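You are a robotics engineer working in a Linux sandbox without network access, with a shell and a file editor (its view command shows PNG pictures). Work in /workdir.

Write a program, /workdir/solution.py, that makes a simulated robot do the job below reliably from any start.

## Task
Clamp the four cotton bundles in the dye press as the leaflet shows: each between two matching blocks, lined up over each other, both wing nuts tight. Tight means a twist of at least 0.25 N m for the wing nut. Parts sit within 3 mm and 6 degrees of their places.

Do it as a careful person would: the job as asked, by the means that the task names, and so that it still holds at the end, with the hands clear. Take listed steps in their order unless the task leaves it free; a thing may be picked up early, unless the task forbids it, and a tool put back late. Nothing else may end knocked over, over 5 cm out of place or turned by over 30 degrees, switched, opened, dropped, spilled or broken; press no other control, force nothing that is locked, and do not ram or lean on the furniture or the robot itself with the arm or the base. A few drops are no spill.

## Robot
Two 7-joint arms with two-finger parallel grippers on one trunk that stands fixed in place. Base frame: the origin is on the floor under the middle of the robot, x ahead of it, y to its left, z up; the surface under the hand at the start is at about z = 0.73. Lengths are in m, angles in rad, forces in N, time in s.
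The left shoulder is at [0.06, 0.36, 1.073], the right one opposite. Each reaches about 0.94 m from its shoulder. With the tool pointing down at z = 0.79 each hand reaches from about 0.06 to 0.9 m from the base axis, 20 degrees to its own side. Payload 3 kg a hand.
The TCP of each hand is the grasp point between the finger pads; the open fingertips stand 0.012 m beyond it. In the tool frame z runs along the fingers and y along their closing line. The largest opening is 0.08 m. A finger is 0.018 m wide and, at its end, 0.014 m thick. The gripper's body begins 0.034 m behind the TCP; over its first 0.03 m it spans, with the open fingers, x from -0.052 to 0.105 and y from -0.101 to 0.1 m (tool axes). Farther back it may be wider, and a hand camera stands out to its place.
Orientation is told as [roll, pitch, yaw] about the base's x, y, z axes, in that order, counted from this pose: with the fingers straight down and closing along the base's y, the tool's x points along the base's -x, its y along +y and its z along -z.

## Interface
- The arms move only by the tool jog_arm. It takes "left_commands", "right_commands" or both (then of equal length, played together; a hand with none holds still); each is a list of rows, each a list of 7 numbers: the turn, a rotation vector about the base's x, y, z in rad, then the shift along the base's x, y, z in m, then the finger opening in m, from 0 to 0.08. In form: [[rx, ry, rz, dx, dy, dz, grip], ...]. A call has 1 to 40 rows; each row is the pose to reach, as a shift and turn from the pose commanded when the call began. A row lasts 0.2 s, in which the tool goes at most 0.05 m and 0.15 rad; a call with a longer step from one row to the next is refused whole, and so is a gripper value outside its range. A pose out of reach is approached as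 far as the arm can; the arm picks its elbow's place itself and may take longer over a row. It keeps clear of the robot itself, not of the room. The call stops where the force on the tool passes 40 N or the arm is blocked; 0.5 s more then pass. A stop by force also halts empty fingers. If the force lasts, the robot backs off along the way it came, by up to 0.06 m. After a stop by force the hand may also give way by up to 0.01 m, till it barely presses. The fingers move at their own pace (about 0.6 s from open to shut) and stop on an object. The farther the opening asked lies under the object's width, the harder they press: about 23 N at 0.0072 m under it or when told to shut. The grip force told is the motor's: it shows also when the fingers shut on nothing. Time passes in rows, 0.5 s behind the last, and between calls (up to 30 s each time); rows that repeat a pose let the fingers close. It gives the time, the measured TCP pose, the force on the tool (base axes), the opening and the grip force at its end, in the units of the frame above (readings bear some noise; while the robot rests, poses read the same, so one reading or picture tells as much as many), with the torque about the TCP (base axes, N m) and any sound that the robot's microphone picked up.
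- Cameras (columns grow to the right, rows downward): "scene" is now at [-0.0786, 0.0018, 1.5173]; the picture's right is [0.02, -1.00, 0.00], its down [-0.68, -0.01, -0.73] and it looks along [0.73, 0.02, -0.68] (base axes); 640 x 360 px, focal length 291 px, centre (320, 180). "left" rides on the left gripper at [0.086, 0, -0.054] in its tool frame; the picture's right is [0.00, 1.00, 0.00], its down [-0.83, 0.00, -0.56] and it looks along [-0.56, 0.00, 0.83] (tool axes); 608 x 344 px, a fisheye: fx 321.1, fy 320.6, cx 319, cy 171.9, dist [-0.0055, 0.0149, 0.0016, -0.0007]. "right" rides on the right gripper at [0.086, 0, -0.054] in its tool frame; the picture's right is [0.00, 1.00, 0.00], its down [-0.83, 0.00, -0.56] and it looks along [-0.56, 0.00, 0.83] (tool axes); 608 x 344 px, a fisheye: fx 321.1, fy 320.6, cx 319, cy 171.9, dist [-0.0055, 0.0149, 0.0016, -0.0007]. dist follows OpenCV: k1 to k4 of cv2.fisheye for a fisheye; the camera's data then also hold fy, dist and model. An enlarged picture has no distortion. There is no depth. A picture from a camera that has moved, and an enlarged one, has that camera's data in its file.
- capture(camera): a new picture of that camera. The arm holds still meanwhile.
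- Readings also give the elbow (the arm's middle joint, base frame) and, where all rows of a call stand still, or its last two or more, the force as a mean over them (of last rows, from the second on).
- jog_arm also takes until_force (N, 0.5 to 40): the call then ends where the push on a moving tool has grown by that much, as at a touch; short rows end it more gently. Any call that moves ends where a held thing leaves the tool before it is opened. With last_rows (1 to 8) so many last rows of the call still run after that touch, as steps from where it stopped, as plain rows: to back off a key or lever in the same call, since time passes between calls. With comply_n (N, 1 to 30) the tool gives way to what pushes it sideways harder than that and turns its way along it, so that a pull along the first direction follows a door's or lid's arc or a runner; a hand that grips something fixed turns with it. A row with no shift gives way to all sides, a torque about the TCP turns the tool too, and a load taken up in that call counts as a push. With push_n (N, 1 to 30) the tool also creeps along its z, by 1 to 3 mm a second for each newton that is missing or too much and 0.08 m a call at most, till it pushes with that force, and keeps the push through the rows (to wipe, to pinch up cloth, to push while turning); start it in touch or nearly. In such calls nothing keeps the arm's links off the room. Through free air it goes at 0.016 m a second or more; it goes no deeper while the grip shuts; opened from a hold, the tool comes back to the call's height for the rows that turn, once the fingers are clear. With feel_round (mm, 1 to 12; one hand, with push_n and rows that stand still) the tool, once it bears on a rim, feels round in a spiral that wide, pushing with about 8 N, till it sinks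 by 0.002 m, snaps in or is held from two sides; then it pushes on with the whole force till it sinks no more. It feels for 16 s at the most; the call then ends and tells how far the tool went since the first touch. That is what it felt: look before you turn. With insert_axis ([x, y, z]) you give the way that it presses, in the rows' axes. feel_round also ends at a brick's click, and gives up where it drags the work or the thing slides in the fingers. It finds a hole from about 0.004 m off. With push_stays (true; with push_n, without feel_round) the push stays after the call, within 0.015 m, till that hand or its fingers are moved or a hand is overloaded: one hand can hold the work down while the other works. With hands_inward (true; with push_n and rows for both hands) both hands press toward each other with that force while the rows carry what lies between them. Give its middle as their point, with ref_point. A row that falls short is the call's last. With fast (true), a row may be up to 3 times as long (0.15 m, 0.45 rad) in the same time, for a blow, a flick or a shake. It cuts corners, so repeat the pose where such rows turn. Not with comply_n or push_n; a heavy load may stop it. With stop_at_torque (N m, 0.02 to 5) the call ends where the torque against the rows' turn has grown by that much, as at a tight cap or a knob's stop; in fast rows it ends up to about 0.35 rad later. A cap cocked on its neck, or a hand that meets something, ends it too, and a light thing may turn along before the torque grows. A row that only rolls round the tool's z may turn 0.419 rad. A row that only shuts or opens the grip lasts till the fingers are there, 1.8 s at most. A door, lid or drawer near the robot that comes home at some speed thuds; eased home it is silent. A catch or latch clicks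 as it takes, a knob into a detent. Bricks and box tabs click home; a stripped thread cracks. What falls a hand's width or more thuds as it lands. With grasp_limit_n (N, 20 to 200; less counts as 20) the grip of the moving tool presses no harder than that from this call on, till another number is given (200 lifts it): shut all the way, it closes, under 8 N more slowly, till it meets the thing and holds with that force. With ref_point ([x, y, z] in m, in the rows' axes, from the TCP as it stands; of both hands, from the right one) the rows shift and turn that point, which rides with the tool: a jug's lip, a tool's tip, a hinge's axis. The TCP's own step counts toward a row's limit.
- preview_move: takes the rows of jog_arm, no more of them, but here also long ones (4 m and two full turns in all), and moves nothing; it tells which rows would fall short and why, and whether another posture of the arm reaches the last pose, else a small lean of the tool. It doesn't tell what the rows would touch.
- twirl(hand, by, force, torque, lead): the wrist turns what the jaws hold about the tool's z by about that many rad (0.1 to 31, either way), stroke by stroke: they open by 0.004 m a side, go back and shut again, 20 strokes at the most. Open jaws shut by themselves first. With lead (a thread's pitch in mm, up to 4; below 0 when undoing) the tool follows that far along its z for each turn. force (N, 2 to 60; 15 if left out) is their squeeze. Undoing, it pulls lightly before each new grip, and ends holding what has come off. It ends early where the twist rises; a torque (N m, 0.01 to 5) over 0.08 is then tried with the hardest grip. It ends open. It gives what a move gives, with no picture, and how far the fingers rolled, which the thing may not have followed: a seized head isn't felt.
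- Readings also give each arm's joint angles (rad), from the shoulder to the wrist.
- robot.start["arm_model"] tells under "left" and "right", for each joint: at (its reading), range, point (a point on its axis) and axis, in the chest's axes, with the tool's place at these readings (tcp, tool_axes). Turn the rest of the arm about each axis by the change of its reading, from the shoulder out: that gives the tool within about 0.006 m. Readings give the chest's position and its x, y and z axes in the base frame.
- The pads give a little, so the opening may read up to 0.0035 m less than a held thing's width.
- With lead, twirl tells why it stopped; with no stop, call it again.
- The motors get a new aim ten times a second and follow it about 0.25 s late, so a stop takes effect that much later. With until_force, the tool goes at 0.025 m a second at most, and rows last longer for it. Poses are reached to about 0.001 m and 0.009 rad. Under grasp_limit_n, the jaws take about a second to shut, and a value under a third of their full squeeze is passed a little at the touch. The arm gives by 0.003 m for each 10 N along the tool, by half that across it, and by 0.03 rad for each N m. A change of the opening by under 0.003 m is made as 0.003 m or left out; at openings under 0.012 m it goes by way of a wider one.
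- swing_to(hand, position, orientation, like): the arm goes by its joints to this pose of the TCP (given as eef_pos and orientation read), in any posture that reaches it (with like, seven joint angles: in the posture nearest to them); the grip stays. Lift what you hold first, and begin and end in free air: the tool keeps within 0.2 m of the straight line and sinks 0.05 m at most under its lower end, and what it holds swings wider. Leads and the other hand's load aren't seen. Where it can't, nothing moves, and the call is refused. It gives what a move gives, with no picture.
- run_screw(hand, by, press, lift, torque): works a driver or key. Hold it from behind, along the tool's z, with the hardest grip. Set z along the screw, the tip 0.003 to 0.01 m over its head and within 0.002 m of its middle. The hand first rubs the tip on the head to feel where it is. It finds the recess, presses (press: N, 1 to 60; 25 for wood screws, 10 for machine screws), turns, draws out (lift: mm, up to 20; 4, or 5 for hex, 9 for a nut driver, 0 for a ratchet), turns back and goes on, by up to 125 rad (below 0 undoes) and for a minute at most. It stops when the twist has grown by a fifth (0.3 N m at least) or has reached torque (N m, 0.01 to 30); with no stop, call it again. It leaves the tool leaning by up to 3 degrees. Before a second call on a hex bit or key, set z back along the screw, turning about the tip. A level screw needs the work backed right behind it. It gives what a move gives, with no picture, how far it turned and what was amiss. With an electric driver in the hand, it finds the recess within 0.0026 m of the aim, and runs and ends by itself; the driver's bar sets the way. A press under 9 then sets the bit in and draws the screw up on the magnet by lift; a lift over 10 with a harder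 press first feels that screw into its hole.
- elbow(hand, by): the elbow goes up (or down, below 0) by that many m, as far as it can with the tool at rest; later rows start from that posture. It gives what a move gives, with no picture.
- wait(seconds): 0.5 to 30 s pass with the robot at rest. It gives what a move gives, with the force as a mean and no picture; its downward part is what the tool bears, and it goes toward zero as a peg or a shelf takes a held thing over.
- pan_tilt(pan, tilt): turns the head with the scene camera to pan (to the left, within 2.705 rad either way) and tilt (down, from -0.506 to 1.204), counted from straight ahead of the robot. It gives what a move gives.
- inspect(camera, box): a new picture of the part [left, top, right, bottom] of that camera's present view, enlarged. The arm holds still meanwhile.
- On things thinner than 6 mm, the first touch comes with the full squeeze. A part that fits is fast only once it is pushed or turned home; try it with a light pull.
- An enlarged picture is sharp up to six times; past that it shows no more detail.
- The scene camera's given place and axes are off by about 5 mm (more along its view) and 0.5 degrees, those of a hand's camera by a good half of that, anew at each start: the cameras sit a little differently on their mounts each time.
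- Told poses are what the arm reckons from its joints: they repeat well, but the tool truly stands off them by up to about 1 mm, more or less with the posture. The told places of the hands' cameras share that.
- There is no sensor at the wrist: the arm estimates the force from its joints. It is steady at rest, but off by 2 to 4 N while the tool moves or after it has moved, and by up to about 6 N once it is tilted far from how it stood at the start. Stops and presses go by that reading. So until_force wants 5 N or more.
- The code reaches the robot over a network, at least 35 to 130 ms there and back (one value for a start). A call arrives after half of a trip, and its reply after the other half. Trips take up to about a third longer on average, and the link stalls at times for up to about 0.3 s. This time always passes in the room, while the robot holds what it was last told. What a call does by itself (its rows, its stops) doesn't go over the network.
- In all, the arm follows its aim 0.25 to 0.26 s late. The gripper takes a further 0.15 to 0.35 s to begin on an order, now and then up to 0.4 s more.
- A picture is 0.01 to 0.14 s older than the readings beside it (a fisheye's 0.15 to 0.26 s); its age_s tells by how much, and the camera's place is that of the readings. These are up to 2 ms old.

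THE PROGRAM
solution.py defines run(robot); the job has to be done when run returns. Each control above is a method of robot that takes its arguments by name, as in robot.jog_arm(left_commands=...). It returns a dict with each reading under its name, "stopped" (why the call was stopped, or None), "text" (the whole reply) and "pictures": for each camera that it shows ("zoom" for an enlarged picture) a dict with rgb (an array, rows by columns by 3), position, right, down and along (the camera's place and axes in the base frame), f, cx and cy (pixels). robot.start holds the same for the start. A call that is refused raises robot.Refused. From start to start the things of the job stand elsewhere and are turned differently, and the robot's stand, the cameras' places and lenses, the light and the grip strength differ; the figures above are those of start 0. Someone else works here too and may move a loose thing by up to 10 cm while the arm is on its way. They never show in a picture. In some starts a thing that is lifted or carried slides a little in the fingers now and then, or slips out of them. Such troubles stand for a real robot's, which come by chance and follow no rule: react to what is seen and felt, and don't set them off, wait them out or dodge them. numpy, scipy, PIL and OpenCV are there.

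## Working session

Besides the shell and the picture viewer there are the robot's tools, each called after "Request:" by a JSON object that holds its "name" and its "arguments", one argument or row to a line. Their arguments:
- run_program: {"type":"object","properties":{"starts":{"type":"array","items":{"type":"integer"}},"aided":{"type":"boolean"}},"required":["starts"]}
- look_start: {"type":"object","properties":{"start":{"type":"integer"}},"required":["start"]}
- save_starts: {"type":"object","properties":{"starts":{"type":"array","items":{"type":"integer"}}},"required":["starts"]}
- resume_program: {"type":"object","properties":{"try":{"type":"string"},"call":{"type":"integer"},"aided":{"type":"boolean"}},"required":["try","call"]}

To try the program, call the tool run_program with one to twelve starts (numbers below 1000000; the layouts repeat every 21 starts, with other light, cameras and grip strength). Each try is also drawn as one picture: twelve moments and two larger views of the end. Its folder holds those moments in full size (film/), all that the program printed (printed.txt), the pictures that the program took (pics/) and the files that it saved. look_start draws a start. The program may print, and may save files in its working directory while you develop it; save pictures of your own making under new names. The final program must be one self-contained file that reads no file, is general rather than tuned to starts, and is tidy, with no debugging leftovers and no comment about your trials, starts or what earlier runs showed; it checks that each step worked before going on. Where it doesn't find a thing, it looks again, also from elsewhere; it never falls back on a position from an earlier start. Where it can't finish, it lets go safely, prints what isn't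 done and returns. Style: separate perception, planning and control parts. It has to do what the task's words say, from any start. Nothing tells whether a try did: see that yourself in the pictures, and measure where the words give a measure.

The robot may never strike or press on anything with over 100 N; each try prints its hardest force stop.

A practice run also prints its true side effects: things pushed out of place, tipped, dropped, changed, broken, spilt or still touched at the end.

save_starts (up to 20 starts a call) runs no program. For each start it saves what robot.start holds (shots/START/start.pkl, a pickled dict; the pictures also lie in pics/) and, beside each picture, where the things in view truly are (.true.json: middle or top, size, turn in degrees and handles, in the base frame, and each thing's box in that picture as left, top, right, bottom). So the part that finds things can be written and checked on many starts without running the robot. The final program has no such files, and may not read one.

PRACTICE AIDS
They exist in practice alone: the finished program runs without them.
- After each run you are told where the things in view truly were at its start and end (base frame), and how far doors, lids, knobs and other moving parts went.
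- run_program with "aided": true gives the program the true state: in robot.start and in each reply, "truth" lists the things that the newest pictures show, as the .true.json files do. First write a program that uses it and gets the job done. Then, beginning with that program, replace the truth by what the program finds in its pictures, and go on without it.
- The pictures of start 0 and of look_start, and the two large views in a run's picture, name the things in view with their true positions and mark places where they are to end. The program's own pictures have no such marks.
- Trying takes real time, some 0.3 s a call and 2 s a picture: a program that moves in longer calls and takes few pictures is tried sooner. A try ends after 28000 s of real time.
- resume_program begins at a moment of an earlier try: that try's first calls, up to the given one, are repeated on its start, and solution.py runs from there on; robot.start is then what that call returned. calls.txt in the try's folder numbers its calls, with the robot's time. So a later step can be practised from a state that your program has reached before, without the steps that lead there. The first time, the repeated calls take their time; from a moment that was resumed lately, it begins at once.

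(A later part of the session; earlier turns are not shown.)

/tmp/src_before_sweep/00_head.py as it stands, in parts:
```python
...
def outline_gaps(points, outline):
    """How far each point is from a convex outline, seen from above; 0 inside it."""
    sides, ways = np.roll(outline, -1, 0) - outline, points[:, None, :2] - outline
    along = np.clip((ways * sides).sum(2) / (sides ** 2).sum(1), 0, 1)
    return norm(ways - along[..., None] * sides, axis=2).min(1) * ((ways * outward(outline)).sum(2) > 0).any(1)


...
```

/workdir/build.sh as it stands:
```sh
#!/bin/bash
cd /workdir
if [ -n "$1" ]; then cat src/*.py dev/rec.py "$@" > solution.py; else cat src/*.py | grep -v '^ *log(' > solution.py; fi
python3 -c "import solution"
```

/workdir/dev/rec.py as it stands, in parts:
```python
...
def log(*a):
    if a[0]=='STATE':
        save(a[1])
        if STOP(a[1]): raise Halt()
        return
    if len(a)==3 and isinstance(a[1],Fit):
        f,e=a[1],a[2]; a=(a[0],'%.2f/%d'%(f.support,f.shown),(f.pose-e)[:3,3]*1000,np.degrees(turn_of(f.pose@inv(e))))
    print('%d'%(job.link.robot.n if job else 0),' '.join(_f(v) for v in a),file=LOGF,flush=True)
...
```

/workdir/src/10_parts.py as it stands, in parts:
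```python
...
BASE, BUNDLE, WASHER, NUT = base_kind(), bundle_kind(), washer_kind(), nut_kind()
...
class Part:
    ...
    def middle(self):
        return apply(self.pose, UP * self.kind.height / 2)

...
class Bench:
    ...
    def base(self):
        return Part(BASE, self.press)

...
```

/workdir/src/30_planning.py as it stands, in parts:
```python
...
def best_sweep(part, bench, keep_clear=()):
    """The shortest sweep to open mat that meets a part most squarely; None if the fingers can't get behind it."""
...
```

```bash
cd /workdir && cat src/50_job.py
```

```text
# ======================================================================================
# The job
# ======================================================================================

NUDGES = [(0, 0, 0), (0, 0, 0), (0.0012, 0, 0), (-0.0012, 0, 0), (0, 0.0012, 0), (0, -0.0012, 0)]
THREAD_PUSH = 8.0
NUT_OPENING = 0.05
TIGHT = 0.37  # N m: well over the twist asked
STALL = 0.58  # N m with the wrist's own friction: under what would turn the press on the mat
JUST_CLEAR = 0.0006  # a nut's height over its seat
MOST_SETBACKS, MOST_ACTIONS = 8, 30  # for one step of the leaflet


class Worker:
    """The robot at the bench: it moves its hands about and keeps track of where things are."""

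    def __init__(self, robot):
        self.link = Link(robot)
        self.eyes = Eyes(self.link)
        self.arms = {hand: Arm(self.link, hand) for hand in HANDS}
        self.bench = Bench()

    def travel(self, hand, tool, opening=None):
        """Bring a hand to the pose over whatever is in the way, with the other one parked."""
        arm = self.arms[hand]
        for other in self.arms.values():
            if other is not arm or (arm.elbow_is_aside and not arm.load):
                other.park()
        arm.opening = arm.opening if opening is None else opening
        waypoints = route(hand, arm.aim, tool, max(arm.width, arm.opening), arm.load, self.bench.surroundings())
        try:
            arm.move(*waypoints, step=0.045 if tilt_of(tool @ DOWN) < 0.3 else 0.02)
        except Trouble:
            if arm.load is None or arm.is_holding:
                self.bench.snags.append(tool)
            raise
        arm.steady()
        return arm

    def clear_hands(self):
        """Put back what is held, let go and park both arms."""
        self.link.come_to_rest()
        for arm in self.arms.values():
            if arm.load and arm.is_holding:
                with suppress(Trouble):
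                    self.travel(arm.hand, raised(arm.load.taken_at, HOVER))
                    arm.feel(raised(arm.load.taken_at, 0.001))
            arm.load = None
            if arm.is_holding:
                arm.grip(arm.width + SPARE_OPENING + 0.003)
        for arm in self.arms.values():
            arm.park()

    def take_stock(self):
        self.clear_hands()
        if self.eyes.are_calibrated:
            self.review_press()
        else:
            self.get_bearings()
        self.seek_missing()

    def get_bearings(self):
        """Find the mat and the press, and calibrate all cameras on them."""
        sights = [self.eyes.sight_mat()]
        self.bench = Bench(sights[0].place)
        self.seek_missing()
        if self.bench.press is None:
            raise Trouble("the press isn't in view")
        self.clear_hands()
        either_way = [self.eyes.sight_press("scene", guess) for guess in swivelled(self.bench.press, (0, np.pi))]
        sights.append(max(either_way, key=lambda sight: sight.fit.support))
        press = sights[-1].place
        for hand in HANDS:
            for turn in (1.2, -0.4):
                self.travel(hand, lookout(hand, press[:3, 3], turn), MAX_OPENING)
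                sights.append(self.eyes.sight_press(hand, press))
            sights.append(self.eyes.sight_pads(hand))
        self.bench = Bench(*self.eyes.calibrate(sights))

    def review_press(self):
        """Measure anew where the press stands and whether its uppermost parts are in place."""
        bench = self.bench
        hand = min(HANDS, key=lambda hand: norm((self.arms[hand].aim - bench.press)[:3, 3]))
        self.travel(hand, lookout(hand, bench.press[:3, 3], -0.4, height=0.38), MAX_OPENING)
        bench.press = find_press(self.eyes.look_at(hand, bench.press_body, margin=0.08), bench)
        view = self.eyes.look_at(hand, bench.press_body)
        bench.press = follow_press(view, bench)
        check_tops(view, bench, 0.0005)

    def seek_missing(self):
        """Survey the bench with the scene camera, then with the hands' cameras while something is missing."""
        bench, wanted = self.bench, self.bench.missing
        self.clear_hands()
        self.eyes.survey("scene", bench)
        for turn, hand, aside in product((0, 1.4, 2.6), HANDS[::-1], (0.06, 0.33)):
            if not bench.missing or (BASE in wanted and BASE not in bench.missing):
                return
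            log("missing", [kind.name for kind in bench.missing])
            spot = apply(bench.mat, (0.04 * (turn - 1.4), aside * SIDE[hand], 0))
            self.travel(hand, lookout(hand, spot, turn), MAX_OPENING)
            self.eyes.survey(hand, bench)
            if bench.missing and BASE not in wanted and turn and aside < 0.1:
                view = self.eyes.look_at(hand, bench.press_body)
                for stray in filter(None, (find_stray(view, kind, bench) for kind in bench.missing)):
                    bench.add(stray)


class Mover(Worker):
    """Picks parts up and moves them, and the press, about the bench."""

    def take(self, transfer):
        hold, kind, bench = transfer.take, transfer.part.kind, self.bench
        lift = clearing_height(transfer.part, bench.press)
        arm = self.travel(hold.hand, raised(hold.tool, max(lift, viewing_height(kind))), hold.opening)
        bench.loose.remove(transfer.part)
        part = Part(kind, hold.pose)
        part.pose = find_again(self.eyes.look_at(arm.hand, part.body), part, bench.bodies())
        tool = unrolled(part.pose) @ hold.grip.tool
        arm.move(tool @ pose((0, 0, -kind.height - 0.003)))
        arm.feel(tool, creep=0)
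        if norm((arm.tool - tool)[:3, 3]) > 0.003:
            raise Trouble(f"the fingers met something beside the {kind.name}")
        arm.seize(hold.grip.width, kind.name)
        view = self.eyes.look_at(arm.hand, part.body)
        part.pose = find_again(view, part, bench.bodies()[:1], 0.003)
        seeming = find_again(view, part, bench.bodies()[:1], 0.001, [UNSURE])
        arm.load = Load(kind, inv(view.tool) @ part.pose, inv(view.tool) @ seeming, tool)
        arm.move(raised(arm.aim, lift), step=0.02)
        return arm

    def relocate(self, transfer):
        put, kind = transfer.put, transfer.part.kind
        arm = self.take(transfer)
        self.travel(arm.hand, raised(put.tool, HOVER))
        follow_load(self.eyes.look_at_load(arm), arm.load)
        sag = Part(kind, put.pose).bottom - Part(kind, put.tool @ arm.load.pose).bottom
        arm.move(raised(put.tool, sag + 0.02))
        arm.feel(raised(put.tool, sag))
        arm.release(put.opening, viewing_height(kind))
        part = Part(kind, settled(put.pose, self.bench.mat))
        view = self.eyes.look_at(arm.hand, part.body, margin=0.025)
        yaws = 0.4 * np.arange(-3, 4) if kind is NUT else (0,)  # a nut spins as it tips upright
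        part.pose = find_again(view, part, self.bench.bodies(), 0.02, yaws=yaws)
        self.bench.loose.append(part)

    def drag(self, drag):
        part = drag.part
        arm = self.travel(drag.hand, raised(drag.path[0], HOVER), 0)
        self.bench.loose.remove(part)
        seen = find_again(self.eyes.look_at(arm.hand, part.body), part, self.bench.bodies())
        path = [seen @ inv(part.pose) @ tool for tool in drag.path]
        arm.move(raised(path[0], 2 * HOOK_DEPTH), step=0.02)
        arm.move(path[0], step=0.003)
        log("pressing", arm.force, (arm.tool - arm.aim)[:3, 3] * 1000)
        arm.move(*path[1:], step=0.008)
        log("dragged", arm.force, (arm.tool - arm.aim)[:3, 3] * 1000)
        arm.move(raised(arm.aim, HOVER))
        self.seek_missing()

    def sweep(self, sweep):
        part, start, end = sweep.part, sweep.path[0], sweep.path[-1]
        arm = self.travel(sweep.hand, raised(start, HOVER), 0)
        self.bench.loose.remove(part)
        find_again(self.eyes.look_at(arm.hand, part.body), part, self.bench.bodies())
        if not arm.feel(start):
            arm.feel(end, force=12, creep=0)
        log("swept", arm.force, (arm.tool - end)[:3, 3] * 1000)
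        arm.move(raised(arm.aim, HOVER), step=0.02)
        self.seek_missing()

    def walk(self, walk):
        for stride in walk.strides:
            plan = stride.tool_path(self.bench.press, self.bench.stack)
            if plan is None:
                break
            hand, path = plan
            arm = self.travel(hand, raised(path[0], 0.06), ROD_OPENING)
            arm.move(path[0], step=0.02)
            arm.seize(2 * ROD_RADIUS, "rod")
            arm.move(raised(path[0], 0.01), step=0.004)
            log("lifted", arm.force, (arm.tool - arm.aim)[:3, 3] * 1000)
            arm.move(*[raised(frame, 0.01) for frame in path], step=0.01, turn_step=0.05)
            log("swung", arm.force, (arm.tool - arm.aim)[:3, 3] * 1000)
            arm.move(path[-1], step=0.004)
            arm.release(ROD_OPENING, 0.06)
            self.bench.press = stride.poses(self.bench.press)[-1]
            self.review_press()
        self.seek_missing()


class Fitter(Mover):
    """Fits the parts into the press."""

    def mount(self, transfer, slack):
        """Fit a part; with more slack, the parts count as in place a little farther off."""
        step, bench, hand = transfer.step, self.bench, transfer.take.hand
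        place = inv(bench.press) @ transfer.put.pose
        if step.kind in PLANKS:  # once it is held, it hides the press from the hand's camera
            self.travel(hand, raised(transfer.put.tool, entry_height(step) + 0.06), MAX_OPENING)
            bench.press = follow_press(self.eyes.look_at(hand, bench.press_body), bench)
        arm = self.take(transfer)
        insert = self.start_nut if step.kind is NUT else self.lower
        if not any(insert(arm, step, self.line_up(arm, step, place, slack) @ pose(nudge) @ place) for nudge in NUDGES):
            raise Trouble(f"the {step.kind.name} doesn't go into its place")
        arm.release(transfer.put.opening, viewing_height(step.kind))
        bench.stack.append(step)
        if step.kind is NUT:
            self.see_nut(arm, step)
            return
        view = self.eyes.look_at(hand, *(bench.placed(top).body for top in bench.tops), margin=0.02)
        check_tops(view, bench, slack)
        if step not in bench.stack and step.kind in bench.missing:
            raise Trouble(f"the {step.kind.name} didn't stay in its place")

    def line_up(self, arm, step, place, slack):
        """Bring the load over its place and check what it will cover; gives the pose of the press to aim by."""
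        bench, load, count = self.bench, arm.load, len(self.bench.stack)
        lift = clearing_height(bench.placed(step), bench.press)
        self.travel(arm.hand, load.tool_for(bench.press @ place, lift))
        view = self.eyes.look_at_load(arm, bench.press_body)
        follow_load(view, load)
        held, hand = Part(load.kind, view.tool @ load.pose), (hand_shape(arm.width), view.tool)
        if step.kind in PLANKS:  # only the scene camera shows well where its holes are along the press
            view = self.eyes.look_at("scene", bench.press_body, held.body)
            view.shift(bench.press @ inv(follow_press(view, bench, hiders=[held.body, hand])))
            miss = inv(bench.press) @ (held.pose - find_again(view, held, [hand], 0.005))
            press, slack = bench.press @ pose((miss[0, 3], 0, 0)), slack + 0.001
        else:
            press = bench.press = follow_press(view, bench, hiders=[held.body])
        check_tops(view, bench, slack + 0.0005, [held.body, hand])
        if len(bench.stack) < count:
            raise Trouble(f"what the {step.kind.name} is to lie on has been moved")
        if landmark_of(step) is None:
            return press
        arm.move(load.tool_for(press @ place, min(lift, entry_height(step) + 0.012)))
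        view = self.eyes.look_at_load(arm, (load.kind.shape, raised(press @ place, entry_height(step) - 0.01)))
        follow_load(view, load)
        return follow_press(view, bench, landmark_of(step), [(load.kind.shape, view.tool @ load.pose)])

    def height_over(self, arm, goal):
        return (arm.tool @ arm.load.pose - goal)[2, 3]

    def lower(self, arm, step, goal):
        """Lower the load to the goal; gives whether it got there."""
        load = arm.load
        arm.move(load.tool_for(goal, entry_height(step) + 0.003))
        if step.kind in PLANKS:  # a rod's tip would tilt it in the fingers before any force is felt
            touched = arm.feel(load.tool_for(goal, entry_height(step) - 0.008), creep=0.011)
            if follow_load(self.eyes.look_at_load(arm), load) or touched:
                return False
        arm.feel(load.tool_for(goal, -0.0008), creep=0.009)
        log("lowered", self.height_over(arm, goal), arm.force)
        if self.height_over(arm, goal) > 0.002:
            follow_load(self.eyes.look_at_load(arm), load)
        return self.height_over(arm, goal) < 0.0025

    def start_nut(self, arm, step, seat):
        """Set the held nut on its rod and turn it under a push; gives whether it went on."""
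        tip = raised(seat, entry_height(step))
        axis = tip[:3, 3]
        arm.move(arm.load.tool_for(tip, 0.004))
        arm.move(swung(arm.aim, axis, middle_yaw(arm.hand, axis) + 2.6 - yaw_and_lean(arm.hand, arm.aim)[0]))
        arm.feel(raised(arm.aim, -0.012), force=5, creep=0.012)
        log("nut set", self.height_over(arm, tip), arm.force)
        arm.turn(-5.2, axis, THREAD_PUSH)
        log("nut turned", self.height_over(arm, tip), arm.force, arm.torque)
        if self.height_over(arm, tip) > -0.0035:
            follow_load(self.eyes.look_at_load(arm), arm.load)
        if self.height_over(arm, tip) < -0.0035:
            return True
        arm.turn(5.2, axis)
        return False

    def see_nut(self, arm, step):
        """The pose of the nut of that step; one that has come off is missing from then on."""
        seat = self.bench.placed(step)
        nut = find_nut(self.eyes.look_at(arm.hand, seat.body, margin=0.015), seat.pose)
        if nut is None:
            self.bench.stack.remove(step)
            raise Trouble("the wing nut isn't on its rod")
        return levelled(nut)

    def visit_nut(self, step):
        """Bring the open fingers over a nut; gives the arm and the nut's pose."""
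        bench = self.bench
        axis = bench.placed(step).pose[:3, 3]
        hand = nearer_hand(axis)
        arm = self.travel(hand, tool_pose(axis + UP * 0.06, bearing(hand, axis)), NUT_OPENING)
        bench.press = follow_press(self.eyes.look_at(hand, bench.press_body), bench)
        nut = self.see_nut(arm, step)
        arm.move(raised(plan_stroke(hand, nut)[0], 0.03))
        return arm, nut

    def reach_hub(self, arm, nut, angle):
        """Set the open fingers around a nut's hub; gives how much of the clockwise angle they can turn from there."""
        start, angle = plan_stroke(arm.hand, nut, angle)
        arm.move(pose((start - arm.aim)[:3, 3]) @ arm.aim)
        arm.turn(yaw_and_lean(arm.hand, start)[0] - yaw_and_lean(arm.hand, arm.aim)[0])
        arm.steady()
        return angle

    def push_on(self, arm, nut):
        """Turn a nut under a push, for it to take the thread."""
        angle = self.reach_hub(arm, nut, np.pi)
        arm.seize(2 * HUB_RADIUS, NUT.name)
        arm.turn(-angle, push=THREAD_PUSH)
        arm.grip(NUT_OPENING)

    def screw_down(self, step, height=-np.inf):
        """Turn a nut down in half turns, to that height over its seat or till it resists."""
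        arm, nut = self.visit_nut(step)
        seat, last_seen = self.bench.placed(step).pose[2, 3], nut
        for count in range(1, 31):
            angle = min(np.pi, 2 * np.pi * (nut[2, 3] - seat - height) / THREAD_PITCH)
            if angle < 0.2:
                break
            angle = self.reach_hub(arm, nut, angle)
            log("wind", arm.hand, "%.2f %.2f" % ((nut[2, 3] - seat) * 1000, angle))
            if arm.wind(angle, STALL):
                self.bench.clamping.append(step)
                break
            nut = screwed(nut, angle)
            if count % 3 == 0:
                seen = self.see_nut(arm, step)
                if seen[2, 3] > last_seen[2, 3] - 0.0006:
                    if seen[2, 3] - seat > 0.004:
                        self.push_on(arm, seen)
                    nut = seen = self.see_nut(arm, step)
                nut, last_seen = pose((*nut[:2, 3], (nut + seen)[2, 3] / 2), yaw_of(seen)), seen
        else:
            raise Trouble("the wing nut doesn't run down its thread")
        arm.move(raised(arm.aim, HOVER))

    def is_tight(self, step):
        """Try a nut in small steps; its twist is what falls away as the fingers open."""
        arm, nut = self.visit_nut(step)
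        self.reach_hub(arm, nut, 1.0)
        idle = arm.torque
        arm.seize(2 * HUB_RADIUS, NUT.name)
        for angle in (0.24, 0.09, 0.09, 0.12, 0.12, 0.12):
            arm.turn(-angle)
            log("twist", "%.2f" % (arm.torque - idle))
            if arm.torque - idle > 1.2 * TIGHT:
                break
        torque = arm.torque
        arm.grip(NUT_OPENING)
        twist = torque - (idle + arm.torque) / 2
        log("withstood", "%.2f" % twist)
        arm.move(raised(arm.aim, HOVER))
        return twist > TIGHT

    def tighten(self):
        """Bring one nut just over its washer, clamp with the other one and then with the first, and try both.

        The bar has to come down level and the clamping has to be brisk: a pile that is held only lightly creeps away.
        """
        bench, nuts = self.bench, [step for step in STEPS if step.kind is NUT]
        if not bench.clamping:
            self.screw_down(nuts[1], JUST_CLEAR)
        for _ in range(5):
            for step in nuts:
                if step not in bench.clamping:
                    self.screw_down(step)
            bench.clamping = [step for step in nuts if self.is_tight(step)]
            if bench.clamping == nuts:
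                return
        raise Trouble("the wing nuts don't get tight")

    def sees_all_bundles(self):
        self.clear_hands()
        return shows_all_bundles(self.eyes.look_at("scene", self.bench.press_body), self.bench)


def work(fitter):
    """Work through the leaflet; after a trouble, look again and go on. Gives what isn't done."""
    setbacks, actions, mounts = Counter(), Counter(), Counter()
    is_sure = False
    while True:
        stage = len(fitter.bench.stack)
        actions[stage] += 1
        if setbacks[stage] > MOST_SETBACKS or actions[stage] > MOST_ACTIONS:
            return [f"fitting a {step.kind.name}" for step in fitter.bench.to_do] + ["tightening the wing nuts"]
        try:
            if not is_sure:
                fitter.take_stock()
                is_sure = True
            log("STATE", fitter)
            if not fitter.bench.to_do:
                fitter.tighten()
                return [] if fitter.sees_all_bundles() else ["clamping a bundle that has left the press"]
            action = next_action(fitter.bench)
            log("ACTION", action)
            if action is None:
                fitter.bench.loose.clear()
                raise Trouble(f"no way to get the {fitter.bench.to_do[0].kind.name} to its place")
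            if isinstance(action, Walk):
                fitter.walk(action)
            elif isinstance(action, Drag):
                fitter.drag(action)
            elif isinstance(action, Sweep):
                fitter.sweep(action)
            elif action.step is None:
                fitter.relocate(action)
            else:
                fitter.mount(action, slack=0.0004 * mounts[action.step])
                mounts[action.step] += 1
        except (Trouble, ValueError, cv2.error) as trouble:  # the last two from a view with nothing to measure
            print(f"Looking again: {trouble}")
            log("TROUBLE", trouble, "" if isinstance(trouble, Trouble) else traceback.format_exc()[-200:])
            setbacks[stage] += 1
            is_sure = False


def run(robot):
    fitter = Fitter(robot)
    try:
        undone = work(fitter)
    finally:
        with suppress(Trouble):
            fitter.clear_hands()
    if undone:
        print(f"Not done: {', '.join(undone)}.")
    else:
        print("Done: the bundles are clamped and both wing nuts are tight.")
```

```bash
cd /workdir && cat src/40_control.py && sed -n 405,450p src/30_planning.py && sed -n 600,673p src/30_planning.py && cat dev/rec.py
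```

```text
# ======================================================================================
# Control
# ======================================================================================

STIFFNESS = 1700  # of the arm along the tool, N/m


class Link:
    """The robot and its latest readings."""

    def __init__(self, robot):
        self.robot = robot
        self.readings, self.moved = dict(robot.start), False
        self.offsets = {hand: np.zeros(3) for hand in HANDS}  # from the told to the true tool position

    def call(self, name, **arguments):
        try:
            reply = getattr(self.robot, name)(**arguments)
        except self.robot.Refused as refusal:
            raise Trouble(f"{name} was refused: {refusal}") from refusal
        self.readings.update(reply)
        self.moved = name == "jog_arm"
        return reply

    def come_to_rest(self):
        """Pictures are older than the readings beside them, so the arm has to have stood for a while."""
        if self.moved:
            self.call("wait", seconds=0.6)

    def tool(self, hand):
        turn = Rotation.from_euler("xyz", self.readings[hand + "_orientation"]).as_rotvec()
        return pose(self.readings[hand + "_eef_pos"] + self.offsets[hand], turn=turn) @ DOWN

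    def width(self, hand):
        return self.readings[hand + "_grip_width"]


class Arm:
    """One arm. Rows count from the commanded pose, so that pose is kept here as the aim."""

    def __init__(self, link, hand):
        self.link, self.hand = link, hand
        self.aim = link.tool(hand)
        self.opening = min(MAX_OPENING, link.width(hand))
        self.load = None  # the part in the fingers, with its pose in the tool's frame

    @property
    def aim(self):
        return pose(self.link.offsets[self.hand]) @ self._commanded

    @aim.setter
    def aim(self, frame):
        self._commanded = pose(-self.link.offsets[self.hand]) @ frame

    @property
    def tool(self):
        return self.link.tool(self.hand)

    @property
    def width(self):
        return self.link.width(self.hand)

    @property
    def torque(self):
        return self.link.readings[self.hand + "_ft_torque"][2]

    @property
    def is_holding(self):
        return self.opening == 0 and self.width > 0.003

    @property
    def elbow_is_aside(self):
        return abs(self.link.readings[self.hand + "_joint angles"][2]) > 0.6

    def jog(self, rows, **options):
        rows = [[float(value) for value in (*row, self.opening)] for row in rows]
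        return self.link.call("jog_arm", **{self.hand + "_commands": rows}, **options)["stopped"]

    def follow(self, poses, **options):
        """Go through the poses; gives why the arm stopped short, or None."""
        while poses:
            rows, start = [], self.aim
            for frame in poses[:40]:
                turn = turn_of(frame @ inv(start))
                if norm(turn) > 2.95:
                    break
                rows.append(np.r_[turn, frame[:3, 3] - start[:3, 3]])
            stopped = self.jog(rows, **options)
            self.aim, poses = poses[len(rows) - 1], poses[len(rows):]
            miss = inv(self.aim) @ self.tool
            if stopped or norm(miss[:3, 3]) > 0.008 or norm(turn_of(miss)) > 0.06:
                self.aim = self.tool
                if stopped and "row's line" in stopped and norm(rows[-1][:3]) < 0.01:
                    line = unit(rows[-1][3:])
                    self.aim = pose(line * (line @ (self.tool[:3, 3] - start[:3, 3]))) @ start
                return stopped or "the arm fell short of its aim"
        return None

    def move(self, *targets, step=0.045, turn_step=0.14, **options):
        """Go through free air and come to rest."""
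        stopped = self.follow(between(self.hand, [self.aim, *targets], step, turn_step) + [targets[-1]], **options)
        if stopped:
            raise Trouble(stopped)

    def park(self):
        """Go out of the way, and there raise the elbow, which drifts aside as the arm works."""
        goal = parking(self.hand)
        if norm(self.aim - goal) < 0.03:
            return
        try:
            self.move(at_height(self.aim, max(self.aim[2, 3], OVER_RODS)), goal)
        except Trouble:  # a joint may be at its end; from high enough the arm can swing there
            self.move(at_height(self.aim, OVER_RODS + 0.06))
        self.link.call("swing_to", hand=self.hand, position=(goal[:3, 3] - self.link.offsets[self.hand]).tolist(),
                       orientation=[0.0, 0.0, float(yaw_of(goal @ DOWN))], like=list(PARKED_JOINTS))
        self.aim = goal
        self.steady()

    def steady(self):
        """In free air: bring the reckoned aim to the measured pose, or toward it if noise may be the cause."""
        miss = np.r_[(self.tool - self.aim)[:3, 3], turn_of(self.tool @ inv(self.aim))]
        self.aim = moved(self.aim, miss * (1 if norm(miss[:3]) > 0.001 else 0.25))

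    def feel(self, target, force=7.0, creep=0.004):
        """Go straight to the target, the last bit slowly; gives whether it touched on the way."""
        way = target[:3, 3] - self.aim[:3, 3]
        poses = between(self.hand, [self.aim, pose(-min(creep, norm(way)) * unit(way)) @ target], 0.005, 0.05)
        poses += [pose(-left * unit(way)) @ target for left in np.arange(0, min(creep, norm(way)), 0.001)[::-1]]
        stopped = self.follow(poses, until_force=force)
        if stopped and "force" not in stopped:
            raise Trouble(stopped)
        return bool(stopped)

    def turn(self, angle, centre=None, push=0.0):
        """Turn about the upright line through the centre, or fast about the tool's own, pushing down meanwhile."""
        if abs(angle) > 3.15:
            angle /= 2
            self.turn(angle, centre, push)
        count = 1 + int(abs(angle) / (0.4 if centre is None and not push else 0.14))
        start, centre = self.aim, self.aim[:3, 3] if centre is None else centre
        rows = [np.r_[0, 0, share, (swung(start, centre, share) - start)[:3, 3]]
                for share in np.r_[np.linspace(0, angle, count + 1)[1:], angle, angle]]
        stopped = self.jog(rows, **({"push_n": push} if push else {}))
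        self.aim = self.tool if stopped else swung(start, centre, angle)
        if stopped:
            raise Trouble(stopped)
        if push:
            rest = at_height(self.aim, self.tool[2, 3])
            self.aim = raised(rest, -push / STIFFNESS)
            self.move(rest)

    def wind(self, angle, torque):
        """Shut the fingers, turn clockwise and open them, all in one go; gives whether the torque stopped the turn."""
        rows = [[0, 0, -float(share), 0, 0, 0, 0] for share in np.linspace(0, angle, 2 + int(angle / 0.41))]
        rows.append([*rows[-1][:6], self.opening])
        reply = self.link.call("jog_arm", **{self.hand + "_commands": rows}, stop_at_torque=torque, fast=True)
        if not reply["stopped"]:
            self.aim = swung(self.aim, self.aim[:3, 3], -angle)
            return False
        self.aim = self.tool
        self.grip(self.opening)
        if "torque" not in reply["stopped"]:
            raise Trouble(reply["stopped"])
        return True

    def grip(self, opening):
        self.opening = float(np.clip(opening, 0, MAX_OPENING))
        self.jog([np.zeros(6)])

    def seize(self, width, name):
        self.grip(0)
        log("width", self.width - width)
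        if not max(0.003, width - 0.006) < self.width < width + 0.002:
            raise Trouble(f"the {name} isn't between the fingers")

    def release(self, opening, rise):
        self.grip(opening)
        self.load = None
        self.move(raised(self.aim, rise), step=0.02)


    return min(filter(None, drags), default=None,
               key=lambda drag: norm((drag.path[-1] - drag.path[0])[:3, 3]) + 0.02 * len(drag.blockers))


@dataclass
class Sweep:
    """The shut fingertips push a small part along the mat; the path is the tool's."""
    part: Part
    hand: str
    path: list


def ways_out(part, bench, keep_clear):
    """The straight ways on which a part can slide to open mat that is in reach."""
    spot = with_z(part.middle[:2], MAT_Z + FINGER_TIP)
    for yaw in yaw_of(bench.press) + np.arange(24) * np.pi / 12:
        spots = spot + with_z(np.outer(np.arange(0, 0.3, 0.01), heading(yaw)), 0)
        gaps, past = outline_gaps(spots, bench.base.footprint), past_mat(bench.mat, spots)
        is_open = np.all([gaps > OPEN_MAT] + [outline_gaps(spots, outline) > OPEN_MAT / 2 for outline in keep_clear], 0)
        end = 3 + np.argmax(is_open[3:])
        swept = hull(np.r_[part.footprint, part.footprint + (spots[end] - spot)[:2]])
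        if (is_open[end] and gaps[:end].min() > min(gaps[0], part.kind.radius) - 0.001
                and past[end] < max(-0.04, past[0] + 0.003) and reaches(nearer_hand(spots[end]), spots[end])
                and not in_the_way([swept], bench.without(part).loose, 0.003)):
            yield spots[end] - spot


def best_sweep(part, bench, keep_clear=()):
    """The shortest sweep to open mat that meets a part most squarely; None if the fingers can't get behind it."""
    if part.kind in PLANKS or abs(part.bottom - MAT_Z) > 0.005:
        return None
    everything, others = bench.surroundings(), bench.without(part).surroundings()
    upright = top_grips(0, 0.001, np.arange(4) * np.pi / 2)
    ways = sorted(ways_out(part, bench, keep_clear), key=norm)
    for aside, way in product(sorted(np.arange(-3, 4) * 0.005, key=abs), ways):
        frame = pose(with_z(part.middle[:2], MAT_Z), np.arctan2(way[1], way[0]))
        back = apply(inv(frame), with_z(part.footprint, 0))[:, 0].min()
        for hand, push in product(HANDS, upright + leaning(upright)):
            path = [frame @ pose((back + x, aside, 0)) @ push.tool for x in np.arange(-0.022, norm(way), 0.015)]
            if (not bench.shuns(path[0]) and is_passable(hand, path[:1], everything)
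                    and is_passable(hand, path, others)):
                return Sweep(part, hand, path)
    return None


# ---- Walking the press into reach
    """Moves that get the parts out of the way, and then those for the neighbours that hem them in."""
    yield from (best_stowing(part, bench, keep_clear, press) for part in parts)
    for part in parts:
        near = in_the_way([part.footprint], bench.without(part).loose, 0.025)
        if near and best_stowing(part, bench.without(*near), keep_clear, press):
            room = polygon(part.kind.radius + 0.02, 12) + part.middle[:2]
            yield from (best_stowing(other, bench, [*keep_clear, room], press) for other in near)


def draggings(parts, bench, keep_clear=(), press=None):
    for drag in filter(None, (best_drag(part, bench) for part in parts if part.kind in PLANKS)):
        yield from stowings(drag.blockers, bench, [*keep_clear, *drag.swept], press)
        yield None if drag.blockers else drag


def clearings(part, goals, bench):
    """Moves that make room for passing a part from hand to hand."""
    others = bench.without(part).loose
    relay = best_relay(part, goals, bench.without(*others))
    if relay:
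        room = polygon(part.kind.radius + 0.03, 12) + relay.put.pose[:2, 3]
        yield from stowings(in_the_way([room], others, 0.001), bench, [room])


def options(bench):
    """What could be done toward the leaflet's next step, the best first; None for what isn't possible."""
    step, strays = bench.to_do[0], in_the_way([bench.base.footprint], bench.loose, 1e-6)
    yield from stowings([part for part in strays if part.kind is not step.kind], bench)

    walk = best_walk(bench)
    later = replace(bench, press=walk.goal) if walk else bench
    cramped = [part for part in bench.loose if not stays_handy(part, later)]
    if walk:
        yield from stowings(walk.blockers + cramped, bench, walk.swept, walk.goal)
        yield from draggings(walk.blockers, bench, walk.swept, walk.goal)
        yield from (best_sweep(part, bench, walk.swept) for part in walk.blockers)
        yield walk
    yield from stowings([part for part in cramped if part.kind is not step.kind], bench)

    parts = [part for part in bench.loose if part.kind is step.kind]
    parts, goals = [part for part in parts if part in strays] or parts, goal_poses(step, bench.press)
    transfer = best_transfer(parts, goals, bench)
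    yield transfer and replace(transfer, step=step)
    yield from (best_relay(part, goals, bench) for part in parts)
    yield from (best_righting(part, bench) for part in parts)
    yield from stowings([part for part in parts if part in cramped or 0.01 < tilt_of(part.pose) < 1.2], bench)
    yield from draggings(parts, bench)
    for part in parts:
        yield from clearings(part, goals, bench)
        yield best_sweep(part, bench)
    for walk in filter(None, (best_retreat(part, bench) for part in parts if part in cramped and part not in strays)):
        yield from stowings(walk.blockers, bench, walk.swept, walk.goal)
        yield walk


def next_action(bench):
    return next(filter(None, options(bench)), None)


# ---- Turning the nuts

def screwed(nut, angle):
    """A nut's pose after that clockwise turn on its thread."""
    return moved(nut, (0, 0, -THREAD_PITCH * angle / (2 * np.pi), 0, 0, -angle))


def plan_stroke(hand, nut, angle=np.pi):
    """The tool pose on a nut's hub, and how much of the clockwise angle the wrist can turn from there."""
    hub = nut[:3, 3] + UP * (FINGER_TIP + 0.0035)
    middle, wanted = middle_yaw(hand, hub), np.clip(angle / 2, -1, 1)
    roll = wanted + wrap(yaw_of(nut) - HUB_FLAT - middle - wanted, np.pi)
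    return tool_pose(hub, middle + roll), np.clip(angle, roll - 2.6, roll + 2.3)




# ---- dev: recorder
import pickle, time, traceback, gzip
FROM=None; STOP=lambda job:False; job=None
class Halt(BaseException): pass
class Rec:
    def __init__(s, robot):
        s.r=robot; s.start=robot.start; s.Refused=robot.Refused; s.n=0; s.f=open('rec.pkl','wb'); pickle.dump(dict(robot.start),s.f); s.truth=robot.start.get('truth')
    def __getattr__(s,name):
        def f(**kw):
            s.n+=1
            try: r=getattr(s.r,name)(**kw)
            except s.Refused as e:
                pickle.dump((name,kw,str(e)),s.f); raise
            o=dict(r)
            o['pictures']={c:{**p,'rgb':cv2.imencode('.png',p['rgb'],[cv2.IMWRITE_PNG_COMPRESSION,1])[1]} for c,p in r['pictures'].items()}
            pickle.dump((name,kw,o),s.f); s.f.flush()
            if r.get('truth'): s.truth=r['truth']
            x=[l for l in r.get('text','').split('\n') if 'sound' in l.lower() or 'heard' in l.lower()]
            if r.get('stopped') or x: log('stop',str(r.get('stopped'))[:160],*x)
            return r
        return f
def main(robot):
    global job
    job=restore(robot,FROM) if FROM else Fitter(robot)
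    try: print('UNDONE',work(job)[:1],len(job.bench.stack))
    except Halt: print('halted at',len(job.bench.stack))
    else: job.clear_hands()
LOGF=None
def run(robot):
    global LOGF
    LOGF=open('log.txt','w')
    try: main(Rec(robot))
    except Exception: print(traceback.format_exc()[-900:]); raise SystemExit(1)
    finally: print('cpu %d'%time.process_time())
def _f(v):
    if isinstance(v,(float,np.floating)): return '%.1f'%(v*1000) if abs(v)<0.05 else '%.2f'%v
    if isinstance(v,np.ndarray): return '['+' '.join('%.1f'%x for x in v.ravel())+']'
    P=lambda T:'(%.3f %.3f %.3f y%d t%d)'%(*T[:3,3],np.degrees(yaw_of(T)),np.degrees(tilt_of(T)))
    if isinstance(v,Transfer): return f"{'MOUNT %d'%STEPS.index(v.step) if v.step else 'MOVE'} {v.part.kind.name} {v.take.hand} g{v.part.kind.grips.index(v.take.grip)} {P(v.take.pose)}->{P(v.put.pose)}"
    if isinstance(v,(Drag,Sweep)): return f'{type(v).__name__.upper()} {v.part.kind.name} {v.hand} {P(v.path[0]@DOWN)}->{P(v.path[-1]@DOWN)}'
    if isinstance(v,Walk): return f'WALK {P(v.goal)} '+' '.join('%d:%.3f,%.2f,%.3f'%(s.end,s.first_pull,s.yaw,s.last_pull) for s in v.strides)
    return str(v)[:200]
def log(*a):
    if a[0]=='STATE':
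        save(a[1])
        if STOP(a[1]): raise Halt()
        return
    if len(a)==3 and isinstance(a[1],Fit):
        f,e=a[1],a[2]; a=(a[0],'%.2f/%d'%(f.support,f.shown),(f.pose-e)[:3,3]*1000,np.degrees(turn_of(f.pose@inv(e))))
    print('%d'%(job.link.robot.n if job else 0),' '.join(_f(v) for v in a),file=LOGF,flush=True)
def dump_state(job):
    b=job.bench; P=lambda ps:[(p.kind.name,p.pose) for p in ps]
    return dict(mat=b.mat,press=b.press,stack=[STEPS.index(s) for s in b.stack],loose=P(b.loose),offs=job.link.offsets,corr=job.eyes.corrections,mounts=job.eyes.mounts,
        lenses={c:{**l,'rgb':np.zeros(l['rgb'].shape,np.uint8)} for c,l in job.eyes.lenses.items()},
        arms={h:(a.aim,a.opening) for h,a in job.arms.items()})
KINDS=BLOCKS+(BOARD,BAR,BUNDLE,WASHER,NUT)
def save(job):
    pickle.dump(dump_state(job),gzip.open('state_%d.pkl'%job.link.robot.n,'wb'))
def restore(robot,path):
    d=pickle.load(gzip.open(path,'rb')); K={k.name:k for k in KINDS}; P=lambda ps:[Part(K[n],T) for n,T in ps]
    robot.start=dict(robot.start); robot.start['pictures']=d['lenses']
    job=Fitter(robot); job.bench=Bench(d['mat'],d['press'],[STEPS[i] for i in d['stack']],P(d['loose']))
    job.eyes.corrections,job.eyes.mounts,job.link.offsets=d['corr'],d['mounts'],d['offs']; job.eyes.are_calibrated=True
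    for h,(aim,op) in d['arms'].items():
        a=job.arms[h]; a.aim,a.opening=aim,op
        if norm((a.aim-a.tool)[:3,3])>0.0015: a.aim=a.tool
    return job

Arm.force=property(lambda s:np.array(s.link.readings[s.hand+"_contact_force"]))
```

```bash
cd /workdir && cat > dev/t_sweep.py <<'EOF'
MOST_SETBACKS=3
_na=next_action; _done=Counter()
def next_action(bench):
    n=len(bench.stack)
    plan={1:[BUNDLE,NUT],15:[WASHER],17:[NUT]}.get(n,[])
    while _done[n]<len(plan):
        kind=plan[_done[n]]; _done[n]+=1
        parts=sorted([p for p in bench.loose if p.kind is kind],key=lambda p:outline_gaps(p.middle[None],bench.base.footprint)[0])
        for p in parts:
            s=best_sweep(p,bench)
            if s:
                log('forced sweep gap',float(outline_gaps(p.middle[None],bench.base.footprint)[0]),p.middle*1000)
                return s
    return _na(bench)
EOF
./build.sh dev/t_sweep.py && df -h /workdir | tail -1 && du -sh runs
```

```text
/dev/vda        252G  7.3G   74G   9% /
5.3G	runs
```

Request:
{"name": "run_program", "arguments": {
  "starts": [126,127,130,131,133,136]
}}

```text
start 126: the program ran to its end; ended at 1329 s after 786 calls; force stops 0; side effects: none; picture: runs/072_start126/film.png
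truly, at the start (base frame, m): press base middle [0.794, 0.054, 0.817], turned 177.0 degrees; middle board middle [0.841, 0.314, 0.745], turned -91.0 degrees; clamp bar middle [0.829, -0.286, 0.746], turned -91.0 degrees; triangle block middle [0.654, 0.267, 0.746], turned -91.0 degrees; triangle block middle [0.742, 0.185, 0.746], turned -121.0 degrees; cotton bundle middle [0.635, -0.222, 0.748], turned -97.0 degrees; hexagon block middle [0.744, 0.421, 0.746], turned -66.0 degrees; hexagon block middle [0.652, 0.345, 0.746], turned -96.0 degrees; cotton bundle middle [0.633, -0.321, 0.748], turned -93.0 degrees; round block middle [0.74, 0.265, 0.746], turned -41.0 degrees; round block middle [0.649, 0.189, 0.746], turned -71.0 degrees; cotton bundle middle [0.73, -0.223, 0.748], turned -89.0 degrees; square block middle [0.654, 0.423, 0.746], turned -16.0 degrees; square block middle [0.742, 0.343, 0.746], turned -46.0 degrees; cotton bundle middle [0.728, -0.323, 0.748], turned -85.0 degrees; thick washer middle [0.702, -0.024, 0.743], turned 9.0 degrees
truly, at the end (base frame, m): press base middle [0.737, -0.002, 0.817], turned -88.0 degrees; middle board middle [0.737, -0.003, 0.813], turned -88.0 degrees; clamp bar middle [0.738, -0.001, 0.868], turned -88.0 degrees; triangle block middle [0.74, 0.041, 0.767], turned -88.0 degrees; triangle block middle [0.735, 0.044, 0.8], turned 32.0 degrees; cotton bundle middle [0.739, -0.044, 0.784], turned -88.0 degrees; hexagon block middle [0.739, -0.043, 0.8], turned -89.0 degrees; hexagon block middle [0.739, -0.043, 0.767], turned -88.0 degrees; cotton bundle middle [0.739, -0.045, 0.838], turned -88.0 degrees; round block middle [0.735, 0.039, 0.855], turned -40.0 degrees; round block middle [0.736, 0.039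, 0.822], turned -69.0 degrees; cotton bundle middle [0.736, 0.041, 0.784], turned -88.0 degrees; square block middle [0.739, -0.044, 0.854], turned 2.0 degrees; square block middle [0.738, -0.045, 0.821], turned -88.0 degrees; cotton bundle middle [0.736, 0.04, 0.838], turned -88.0 degrees; thick washer middle [0.734, 0.106, 0.88], turned 10.0 degrees
Looking again: the wing nut isn't where it was expected
Looking again: the cotton bundle isn't where it was expected
Looking again: the wing nut isn't where it was expected
Looking again: the wing nut isn't where it was expected
UNDONE [] 18
cpu 61

start 127: the program ran to its end; ended at 1290 s after 815 calls; force stops 0; side effects: none; picture: runs/072_start127/film.png
truly, at the start (base frame, m): press base middle [0.72, 0.054, 0.817], turned -90.0 degrees; middle board middle [0.778, 0.355, 0.745], turned -90.0 degrees; clamp bar middle [0.782, -0.245, 0.746], turned -90.0 degrees; triangle block middle [0.592, 0.302, 0.746], turned -90.0 degrees; triangle block middle [0.682, 0.223, 0.746], turned -120.0 degrees; cotton bundle middle [0.587, -0.187, 0.748], turned -96.0 degrees; hexagon block middle [0.677, 0.459, 0.746], turned -65.0 degrees; hexagon block middle [0.588, 0.38, 0.746], turned -95.0 degrees; cotton bundle middle [0.588, -0.287, 0.748], turned -92.0 degrees; round block middle [0.678, 0.303, 0.746], turned -40.0 degrees; round block middle [0.589, 0.224, 0.746], turned -70.0 degrees; cotton bundle middle [0.682, -0.186, 0.748], turned -88.0 degrees; square block middle [0.587, 0.458, 0.746], turned -15.0 degrees; square block middle [0.678, 0.381, 0.746], turned -45.0 degrees; cotton bundle middle [0.683, -0.286, 0.748], turned -84.0 degrees; thick washer middle [0.637, -0.045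, 0.743], turned 179.0 degrees
truly, at the end (base frame, m): press base middle [0.72, 0.054, 0.817], turned -90.0 degrees; middle board middle [0.721, 0.054, 0.813], turned -90.0 degrees; clamp bar middle [0.72, 0.053, 0.868], turned -90.0 degrees; triangle block middle [0.724, 0.095, 0.767], turned -90.0 degrees; triangle block middle [0.719, 0.099, 0.8], turned 30.0 degrees; cotton bundle middle [0.721, 0.096, 0.784], turned 1.0 degrees; hexagon block middle [0.721, 0.012, 0.8], turned -90.0 degrees; hexagon block middle [0.72, 0.012, 0.767], turned -90.0 degrees; cotton bundle middle [0.721, 0.011, 0.838], turned -90.0 degrees; round block middle [0.721, 0.095, 0.855], turned -39.0 degrees; round block middle [0.721, 0.095, 0.822], turned -69.0 degrees; cotton bundle middle [0.721, 0.012, 0.784], turned -90.0 degrees; square block middle [0.721, 0.012, 0.821], turned 0.0 degrees; square block middle [0.721, 0.012, 0.854], turned -90.0 degrees; cotton bundle middle [0.72, 0.095, 0.838], turned 0.0 degrees; thick washer middle [0.721, -0.054, 0.879], turned 167.0 degrees
Looking again: the cotton bundle isn't where it was expected
Looking again: what the clamp bar is to lie on has been moved
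Looking again: the wing nut isn't where it was expected
UNDONE [] 18
cpu 49

start 130: the program ran to its end; ended at 1358 s after 850 calls; force stops 0; side effects: none; picture: runs/072_start130/film.png
truly, at the start (base frame, m): press base middle [0.83, -0.04, 0.817], turned -90.0 degrees; middle board middle [0.888, 0.26, 0.745], turned -90.0 degrees; clamp bar middle [0.891, -0.34, 0.746], turned -90.0 degrees; triangle block middle [0.702, 0.209, 0.746], turned -90.0 degrees; triangle block middle [0.792, 0.129, 0.746], turned -120.0 degrees; cotton bundle middle [0.696, -0.281, 0.748], turned -96.0 degrees; hexagon block middle [0.788, 0.365, 0.746], turned -65.0 degrees; hexagon block middle [0.698, 0.287, 0.746], turned -95.0 degrees; cotton bundle middle [0.696, -0.381, 0.748], turned -92.0 degrees; round block middle [0.788, 0.209, 0.746], turned -40.0 degrees; round block middle [0.699, 0.131, 0.746], turned -70.0 degrees; cotton bundle middle [0.791, -0.28, 0.748], turned -88.0 degrees; square block middle [0.698, 0.365, 0.746], turned -15.0 degrees; square block middle [0.788, 0.287, 0.746], turned -45.0 degrees; cotton bundle middle [0.791, -0.38, 0.748], turned -84.0 degrees; thick washer middle [0.698, 0.011, 0.743], turned 71.0 degrees
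truly, at the end (base frame, m): press base middle [0.715, -0.031, 0.817], turned -88.0 degrees; middle board middle [0.716, -0.031, 0.813], turned -88.0 degrees; clamp bar middle [0.715, -0.031, 0.868], turned -88.0 degrees; triangle block middle [0.718, 0.011, 0.767], turned -89.0 degrees; triangle block middle [0.712, 0.008, 0.8], turned 151.0 degrees; cotton bundle middle [0.713, 0.011, 0.784], turned -88.0 degrees; hexagon block middle [0.717, -0.073, 0.8], turned -88.0 degrees; hexagon block middle [0.717, -0.073, 0.767], turned -89.0 degrees; cotton bundle middle [0.714, 0.012, 0.838], turned -88.0 degrees; round block middle [0.715, 0.01, 0.822], turned -38.0 degrees; round block middle [0.715, 0.011, 0.855], turned -69.0 degrees; cotton bundle middle [0.717, -0.073, 0.784], turned -88.0 degrees; square block middle [0.717, -0.073, 0.854], turned 3.0 degrees; square block middle [0.718, -0.074, 0.822], turned -88.0 degrees; cotton bundle middle [0.717, -0.073, 0.838], turned -88.0 degrees; thick washer middle [0.712, 0.077, 0.879], turned 69.0 degrees
Looking again: the wing nut isn't where it was expected
UNDONE [] 18
cpu 67

start 131: the program ran to its end; ended at 1095 s after 676 calls; force stops 0; side effects: none; picture: runs/072_start131/film.png
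truly, at the start (base frame, m): press base middle [0.673, -0.042, 0.817], turned -90.0 degrees; middle board middle [0.732, 0.258, 0.745], turned -90.0 degrees; clamp bar middle [0.734, -0.342, 0.746], turned -90.0 degrees; triangle block middle [0.546, 0.206, 0.746], turned -90.0 degrees; triangle block middle [0.636, 0.127, 0.746], turned -120.0 degrees; cotton bundle middle [0.539, -0.283, 0.748], turned -96.0 degrees; hexagon block middle [0.632, 0.363, 0.746], turned -65.0 degrees; hexagon block middle [0.542, 0.284, 0.746], turned -95.0 degrees; cotton bundle middle [0.539, -0.383, 0.748], turned -92.0 degrees; round block middle [0.632, 0.207, 0.746], turned -40.0 degrees; round block middle [0.542, 0.128, 0.746], turned -70.0 degrees; cotton bundle middle [0.634, -0.282, 0.748], turned -88.0 degrees; square block middle [0.542, 0.362, 0.746], turned -15.0 degrees; square block middle [0.632, 0.285, 0.746], turned -45.0 degrees; cotton bundle middle [0.634, -0.382, 0.748], turned -84.0 degrees; thick washer middle [0.534, -0.032, 0.743], turned 19.0 degrees
truly, at the end (base frame, m): press base middle [0.672, -0.042, 0.817], turned -90.0 degrees; middle board middle [0.673, -0.043, 0.813], turned -91.0 degrees; clamp bar middle [0.673, -0.042, 0.868], turned -90.0 degrees; triangle block middle [0.678, -0.001, 0.767], turned -91.0 degrees; triangle block middle [0.672, 0.003, 0.8], turned 30.0 degrees; cotton bundle middle [0.673, -0.085, 0.838], turned -91.0 degrees; hexagon block middle [0.672, -0.085, 0.8], turned -91.0 degrees; hexagon block middle [0.672, -0.084, 0.767], turned -90.0 degrees; cotton bundle middle [0.673, -0.084, 0.784], turned -90.0 degrees; round block middle [0.673, -0.001, 0.855], turned -40.0 degrees; round block middle [0.673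, -0.001, 0.822], turned -70.0 degrees; cotton bundle middle [0.673, -0.001, 0.838], turned -1.0 degrees; square block middle [0.673, -0.085, 0.821], turned 0.0 degrees; square block middle [0.672, -0.085, 0.854], turned 0.0 degrees; cotton bundle middle [0.673, 0.0, 0.784], turned -91.0 degrees; thick washer middle [0.674, 0.066, 0.88], turned 28.0 degrees
Looking again: the wing nut isn't where it was expected
UNDONE [] 18
cpu 38

start 133: the program ran to its end; ended at 1197 s after 762 calls; force stops 0; side effects: none; picture: runs/072_start133/film.png
truly, at the start (base frame, m): press base middle [0.778, -0.004, 0.817], turned -89.0 degrees; middle board middle [0.831, 0.298, 0.745], turned -89.0 degrees; clamp bar middle [0.845, -0.302, 0.746], turned -89.0 degrees; triangle block middle [0.646, 0.243, 0.746], turned -89.0 degrees; triangle block middle [0.737, 0.165, 0.746], turned -119.0 degrees; cotton bundle middle [0.648, -0.247, 0.748], turned -95.0 degrees; hexagon block middle [0.728, 0.4, 0.746], turned -64.0 degrees; hexagon block middle [0.64, 0.32, 0.746], turned -94.0 degrees; cotton bundle middle [0.651, -0.347, 0.748], turned -91.0 degrees; round block middle [0.732, 0.245, 0.746], turned -39.0 degrees; round block middle [0.644, 0.164, 0.746], turned -69.0 degrees; cotton bundle middle [0.743, -0.244, 0.748], turned -87.0 degrees; square block middle [0.638, 0.398, 0.746], turned -14.0 degrees; square block middle [0.73, 0.322, 0.746], turned -44.0 degrees; cotton bundle middle [0.746, -0.344, 0.748], turned -83.0 degrees; thick washer middle [0.625, 0.063, 0.743], turned 145.0 degrees
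truly, at the end (base frame, m): press base middle [0.733, 0.0, 0.817], turned -89.0 degrees; middle board middle [0.733, 0.0, 0.813], turned -89.0 degrees; clamp bar middle [0.734, -0.001, 0.868], turned -89.0 degrees; triangle block middle [0.737, 0.041, 0.767], turned -89.0 degrees; triangle block middle [0.737, 0.042, 0.8], turned -89.0 degrees; cotton bundle middle [0.734, -0.044, 0.784], turned -89.0 degrees; hexagon block middle [0.734, -0.042, 0.8], turned -89.0 degrees; hexagon block middle [0.734, -0.042, 0.767], turned -89.0 degrees; cotton bundle middle [0.732, 0.042, 0.838], turned -89.0 degrees; round block middle [0.732, 0.041, 0.855], turned -37.0 degrees; round block middle [0.732, 0.041, 0.822], turned -68.0 degrees; cotton bundle middle [0.732, 0.042, 0.784], turned -89.0 degrees; square block middle [0.733, -0.042, 0.822], turned 1.0 degrees; square block middle [0.733, -0.042, 0.854], turned 1.0 degrees; cotton bundle middle [0.734, -0.043, 0.838], turned -90.0 degrees; thick washer middle [0.732, 0.107, 0.88], turned 143.0 degrees
Looking again: the cotton bundle isn't where it was expected
Looking again: the hexagon block isn't where it was expected
UNDONE [] 18
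cpu 50

start 136: the program ran to its end; ended at 1386 s after 829 calls; force stops 0; side effects: none; picture: runs/072_start136/film.png
truly, at the start (base frame, m): press base middle [0.791, -0.106, 0.817], turned 84.0 degrees; middle board middle [0.844, 0.217, 0.745], turned -90.0 degrees; clamp bar middle [0.922, -0.44, 0.746], turned 87.0 degrees; triangle block middle [0.658, 0.166, 0.746], turned -90.0 degrees; triangle block middle [0.748, 0.086, 0.746], turned -120.0 degrees; cotton bundle middle [0.65, -0.323, 0.748], turned -96.0 degrees; hexagon block middle [0.744, 0.322, 0.746], turned -65.0 degrees; hexagon block middle [0.654, 0.244, 0.746], turned -95.0 degrees; cotton bundle middle [0.65, -0.423, 0.748], turned -92.0 degrees; round block middle [0.745, 0.166, 0.746], turned -40.0 degrees; round block middle [0.655, 0.088, 0.746], turned -70.0 degrees; cotton bundle middle [0.745, -0.323, 0.748], turned -88.0 degrees; square block middle [0.654, 0.322, 0.746], turned -15.0 degrees; square block middle [0.744, 0.244, 0.746], turned -45.0 degrees; cotton bundle middle [0.745, -0.423, 0.748], turned -84.0 degrees; thick washer middle [0.589, 0.038, 0.743], turned 81.0 degrees
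truly, at the end (base frame, m): press base middle [0.745, -0.029, 0.817], turned 92.0 degrees; middle board middle [0.746, -0.029, 0.813], turned 92.0 degrees; clamp bar middle [0.746, -0.029, 0.868], turned 93.0 degrees; triangle block middle [0.765, -0.073, 0.8], turned -144.0 degrees; triangle block middle [0.749, -0.074, 0.767], turned -147.0 degrees; cotton bundle middle [0.747, -0.071, 0.838], turned -177.0 degrees; hexagon block middle [0.745, 0.012, 0.8], turned -27.0 degrees; hexagon block middle [0.744, 0.012, 0.767], turned -88.0 degrees; cotton bundle middle [0.744, 0.013, 0.784], turned -88.0 degrees; round block middle [0.747, -0.071, 0.855], turned 23.0 degrees; round block middle [0.749, -0.071, 0.822], turned -38.0 degrees; cotton bundle middle [0.744, 0.013, 0.838], turned -88.0 degrees; square block middle [0.745, 0.012, 0.821], turned 3.0 degrees; square block middle [0.744, 0.012, 0.854], turned 3.0 degrees; cotton bundle middle [0.747, -0.071, 0.784], turned -88.0 degrees; thick washer middle [0.741, 0.078, 0.879], turned 72.0 degrees
Looking again: the wing nut isn't where it was expected
Looking again: what the cotton bundle is to lie on has been moved
Looking again: the wing nut isn't where it was expected
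UNDONE [] 18
cpu 53
```

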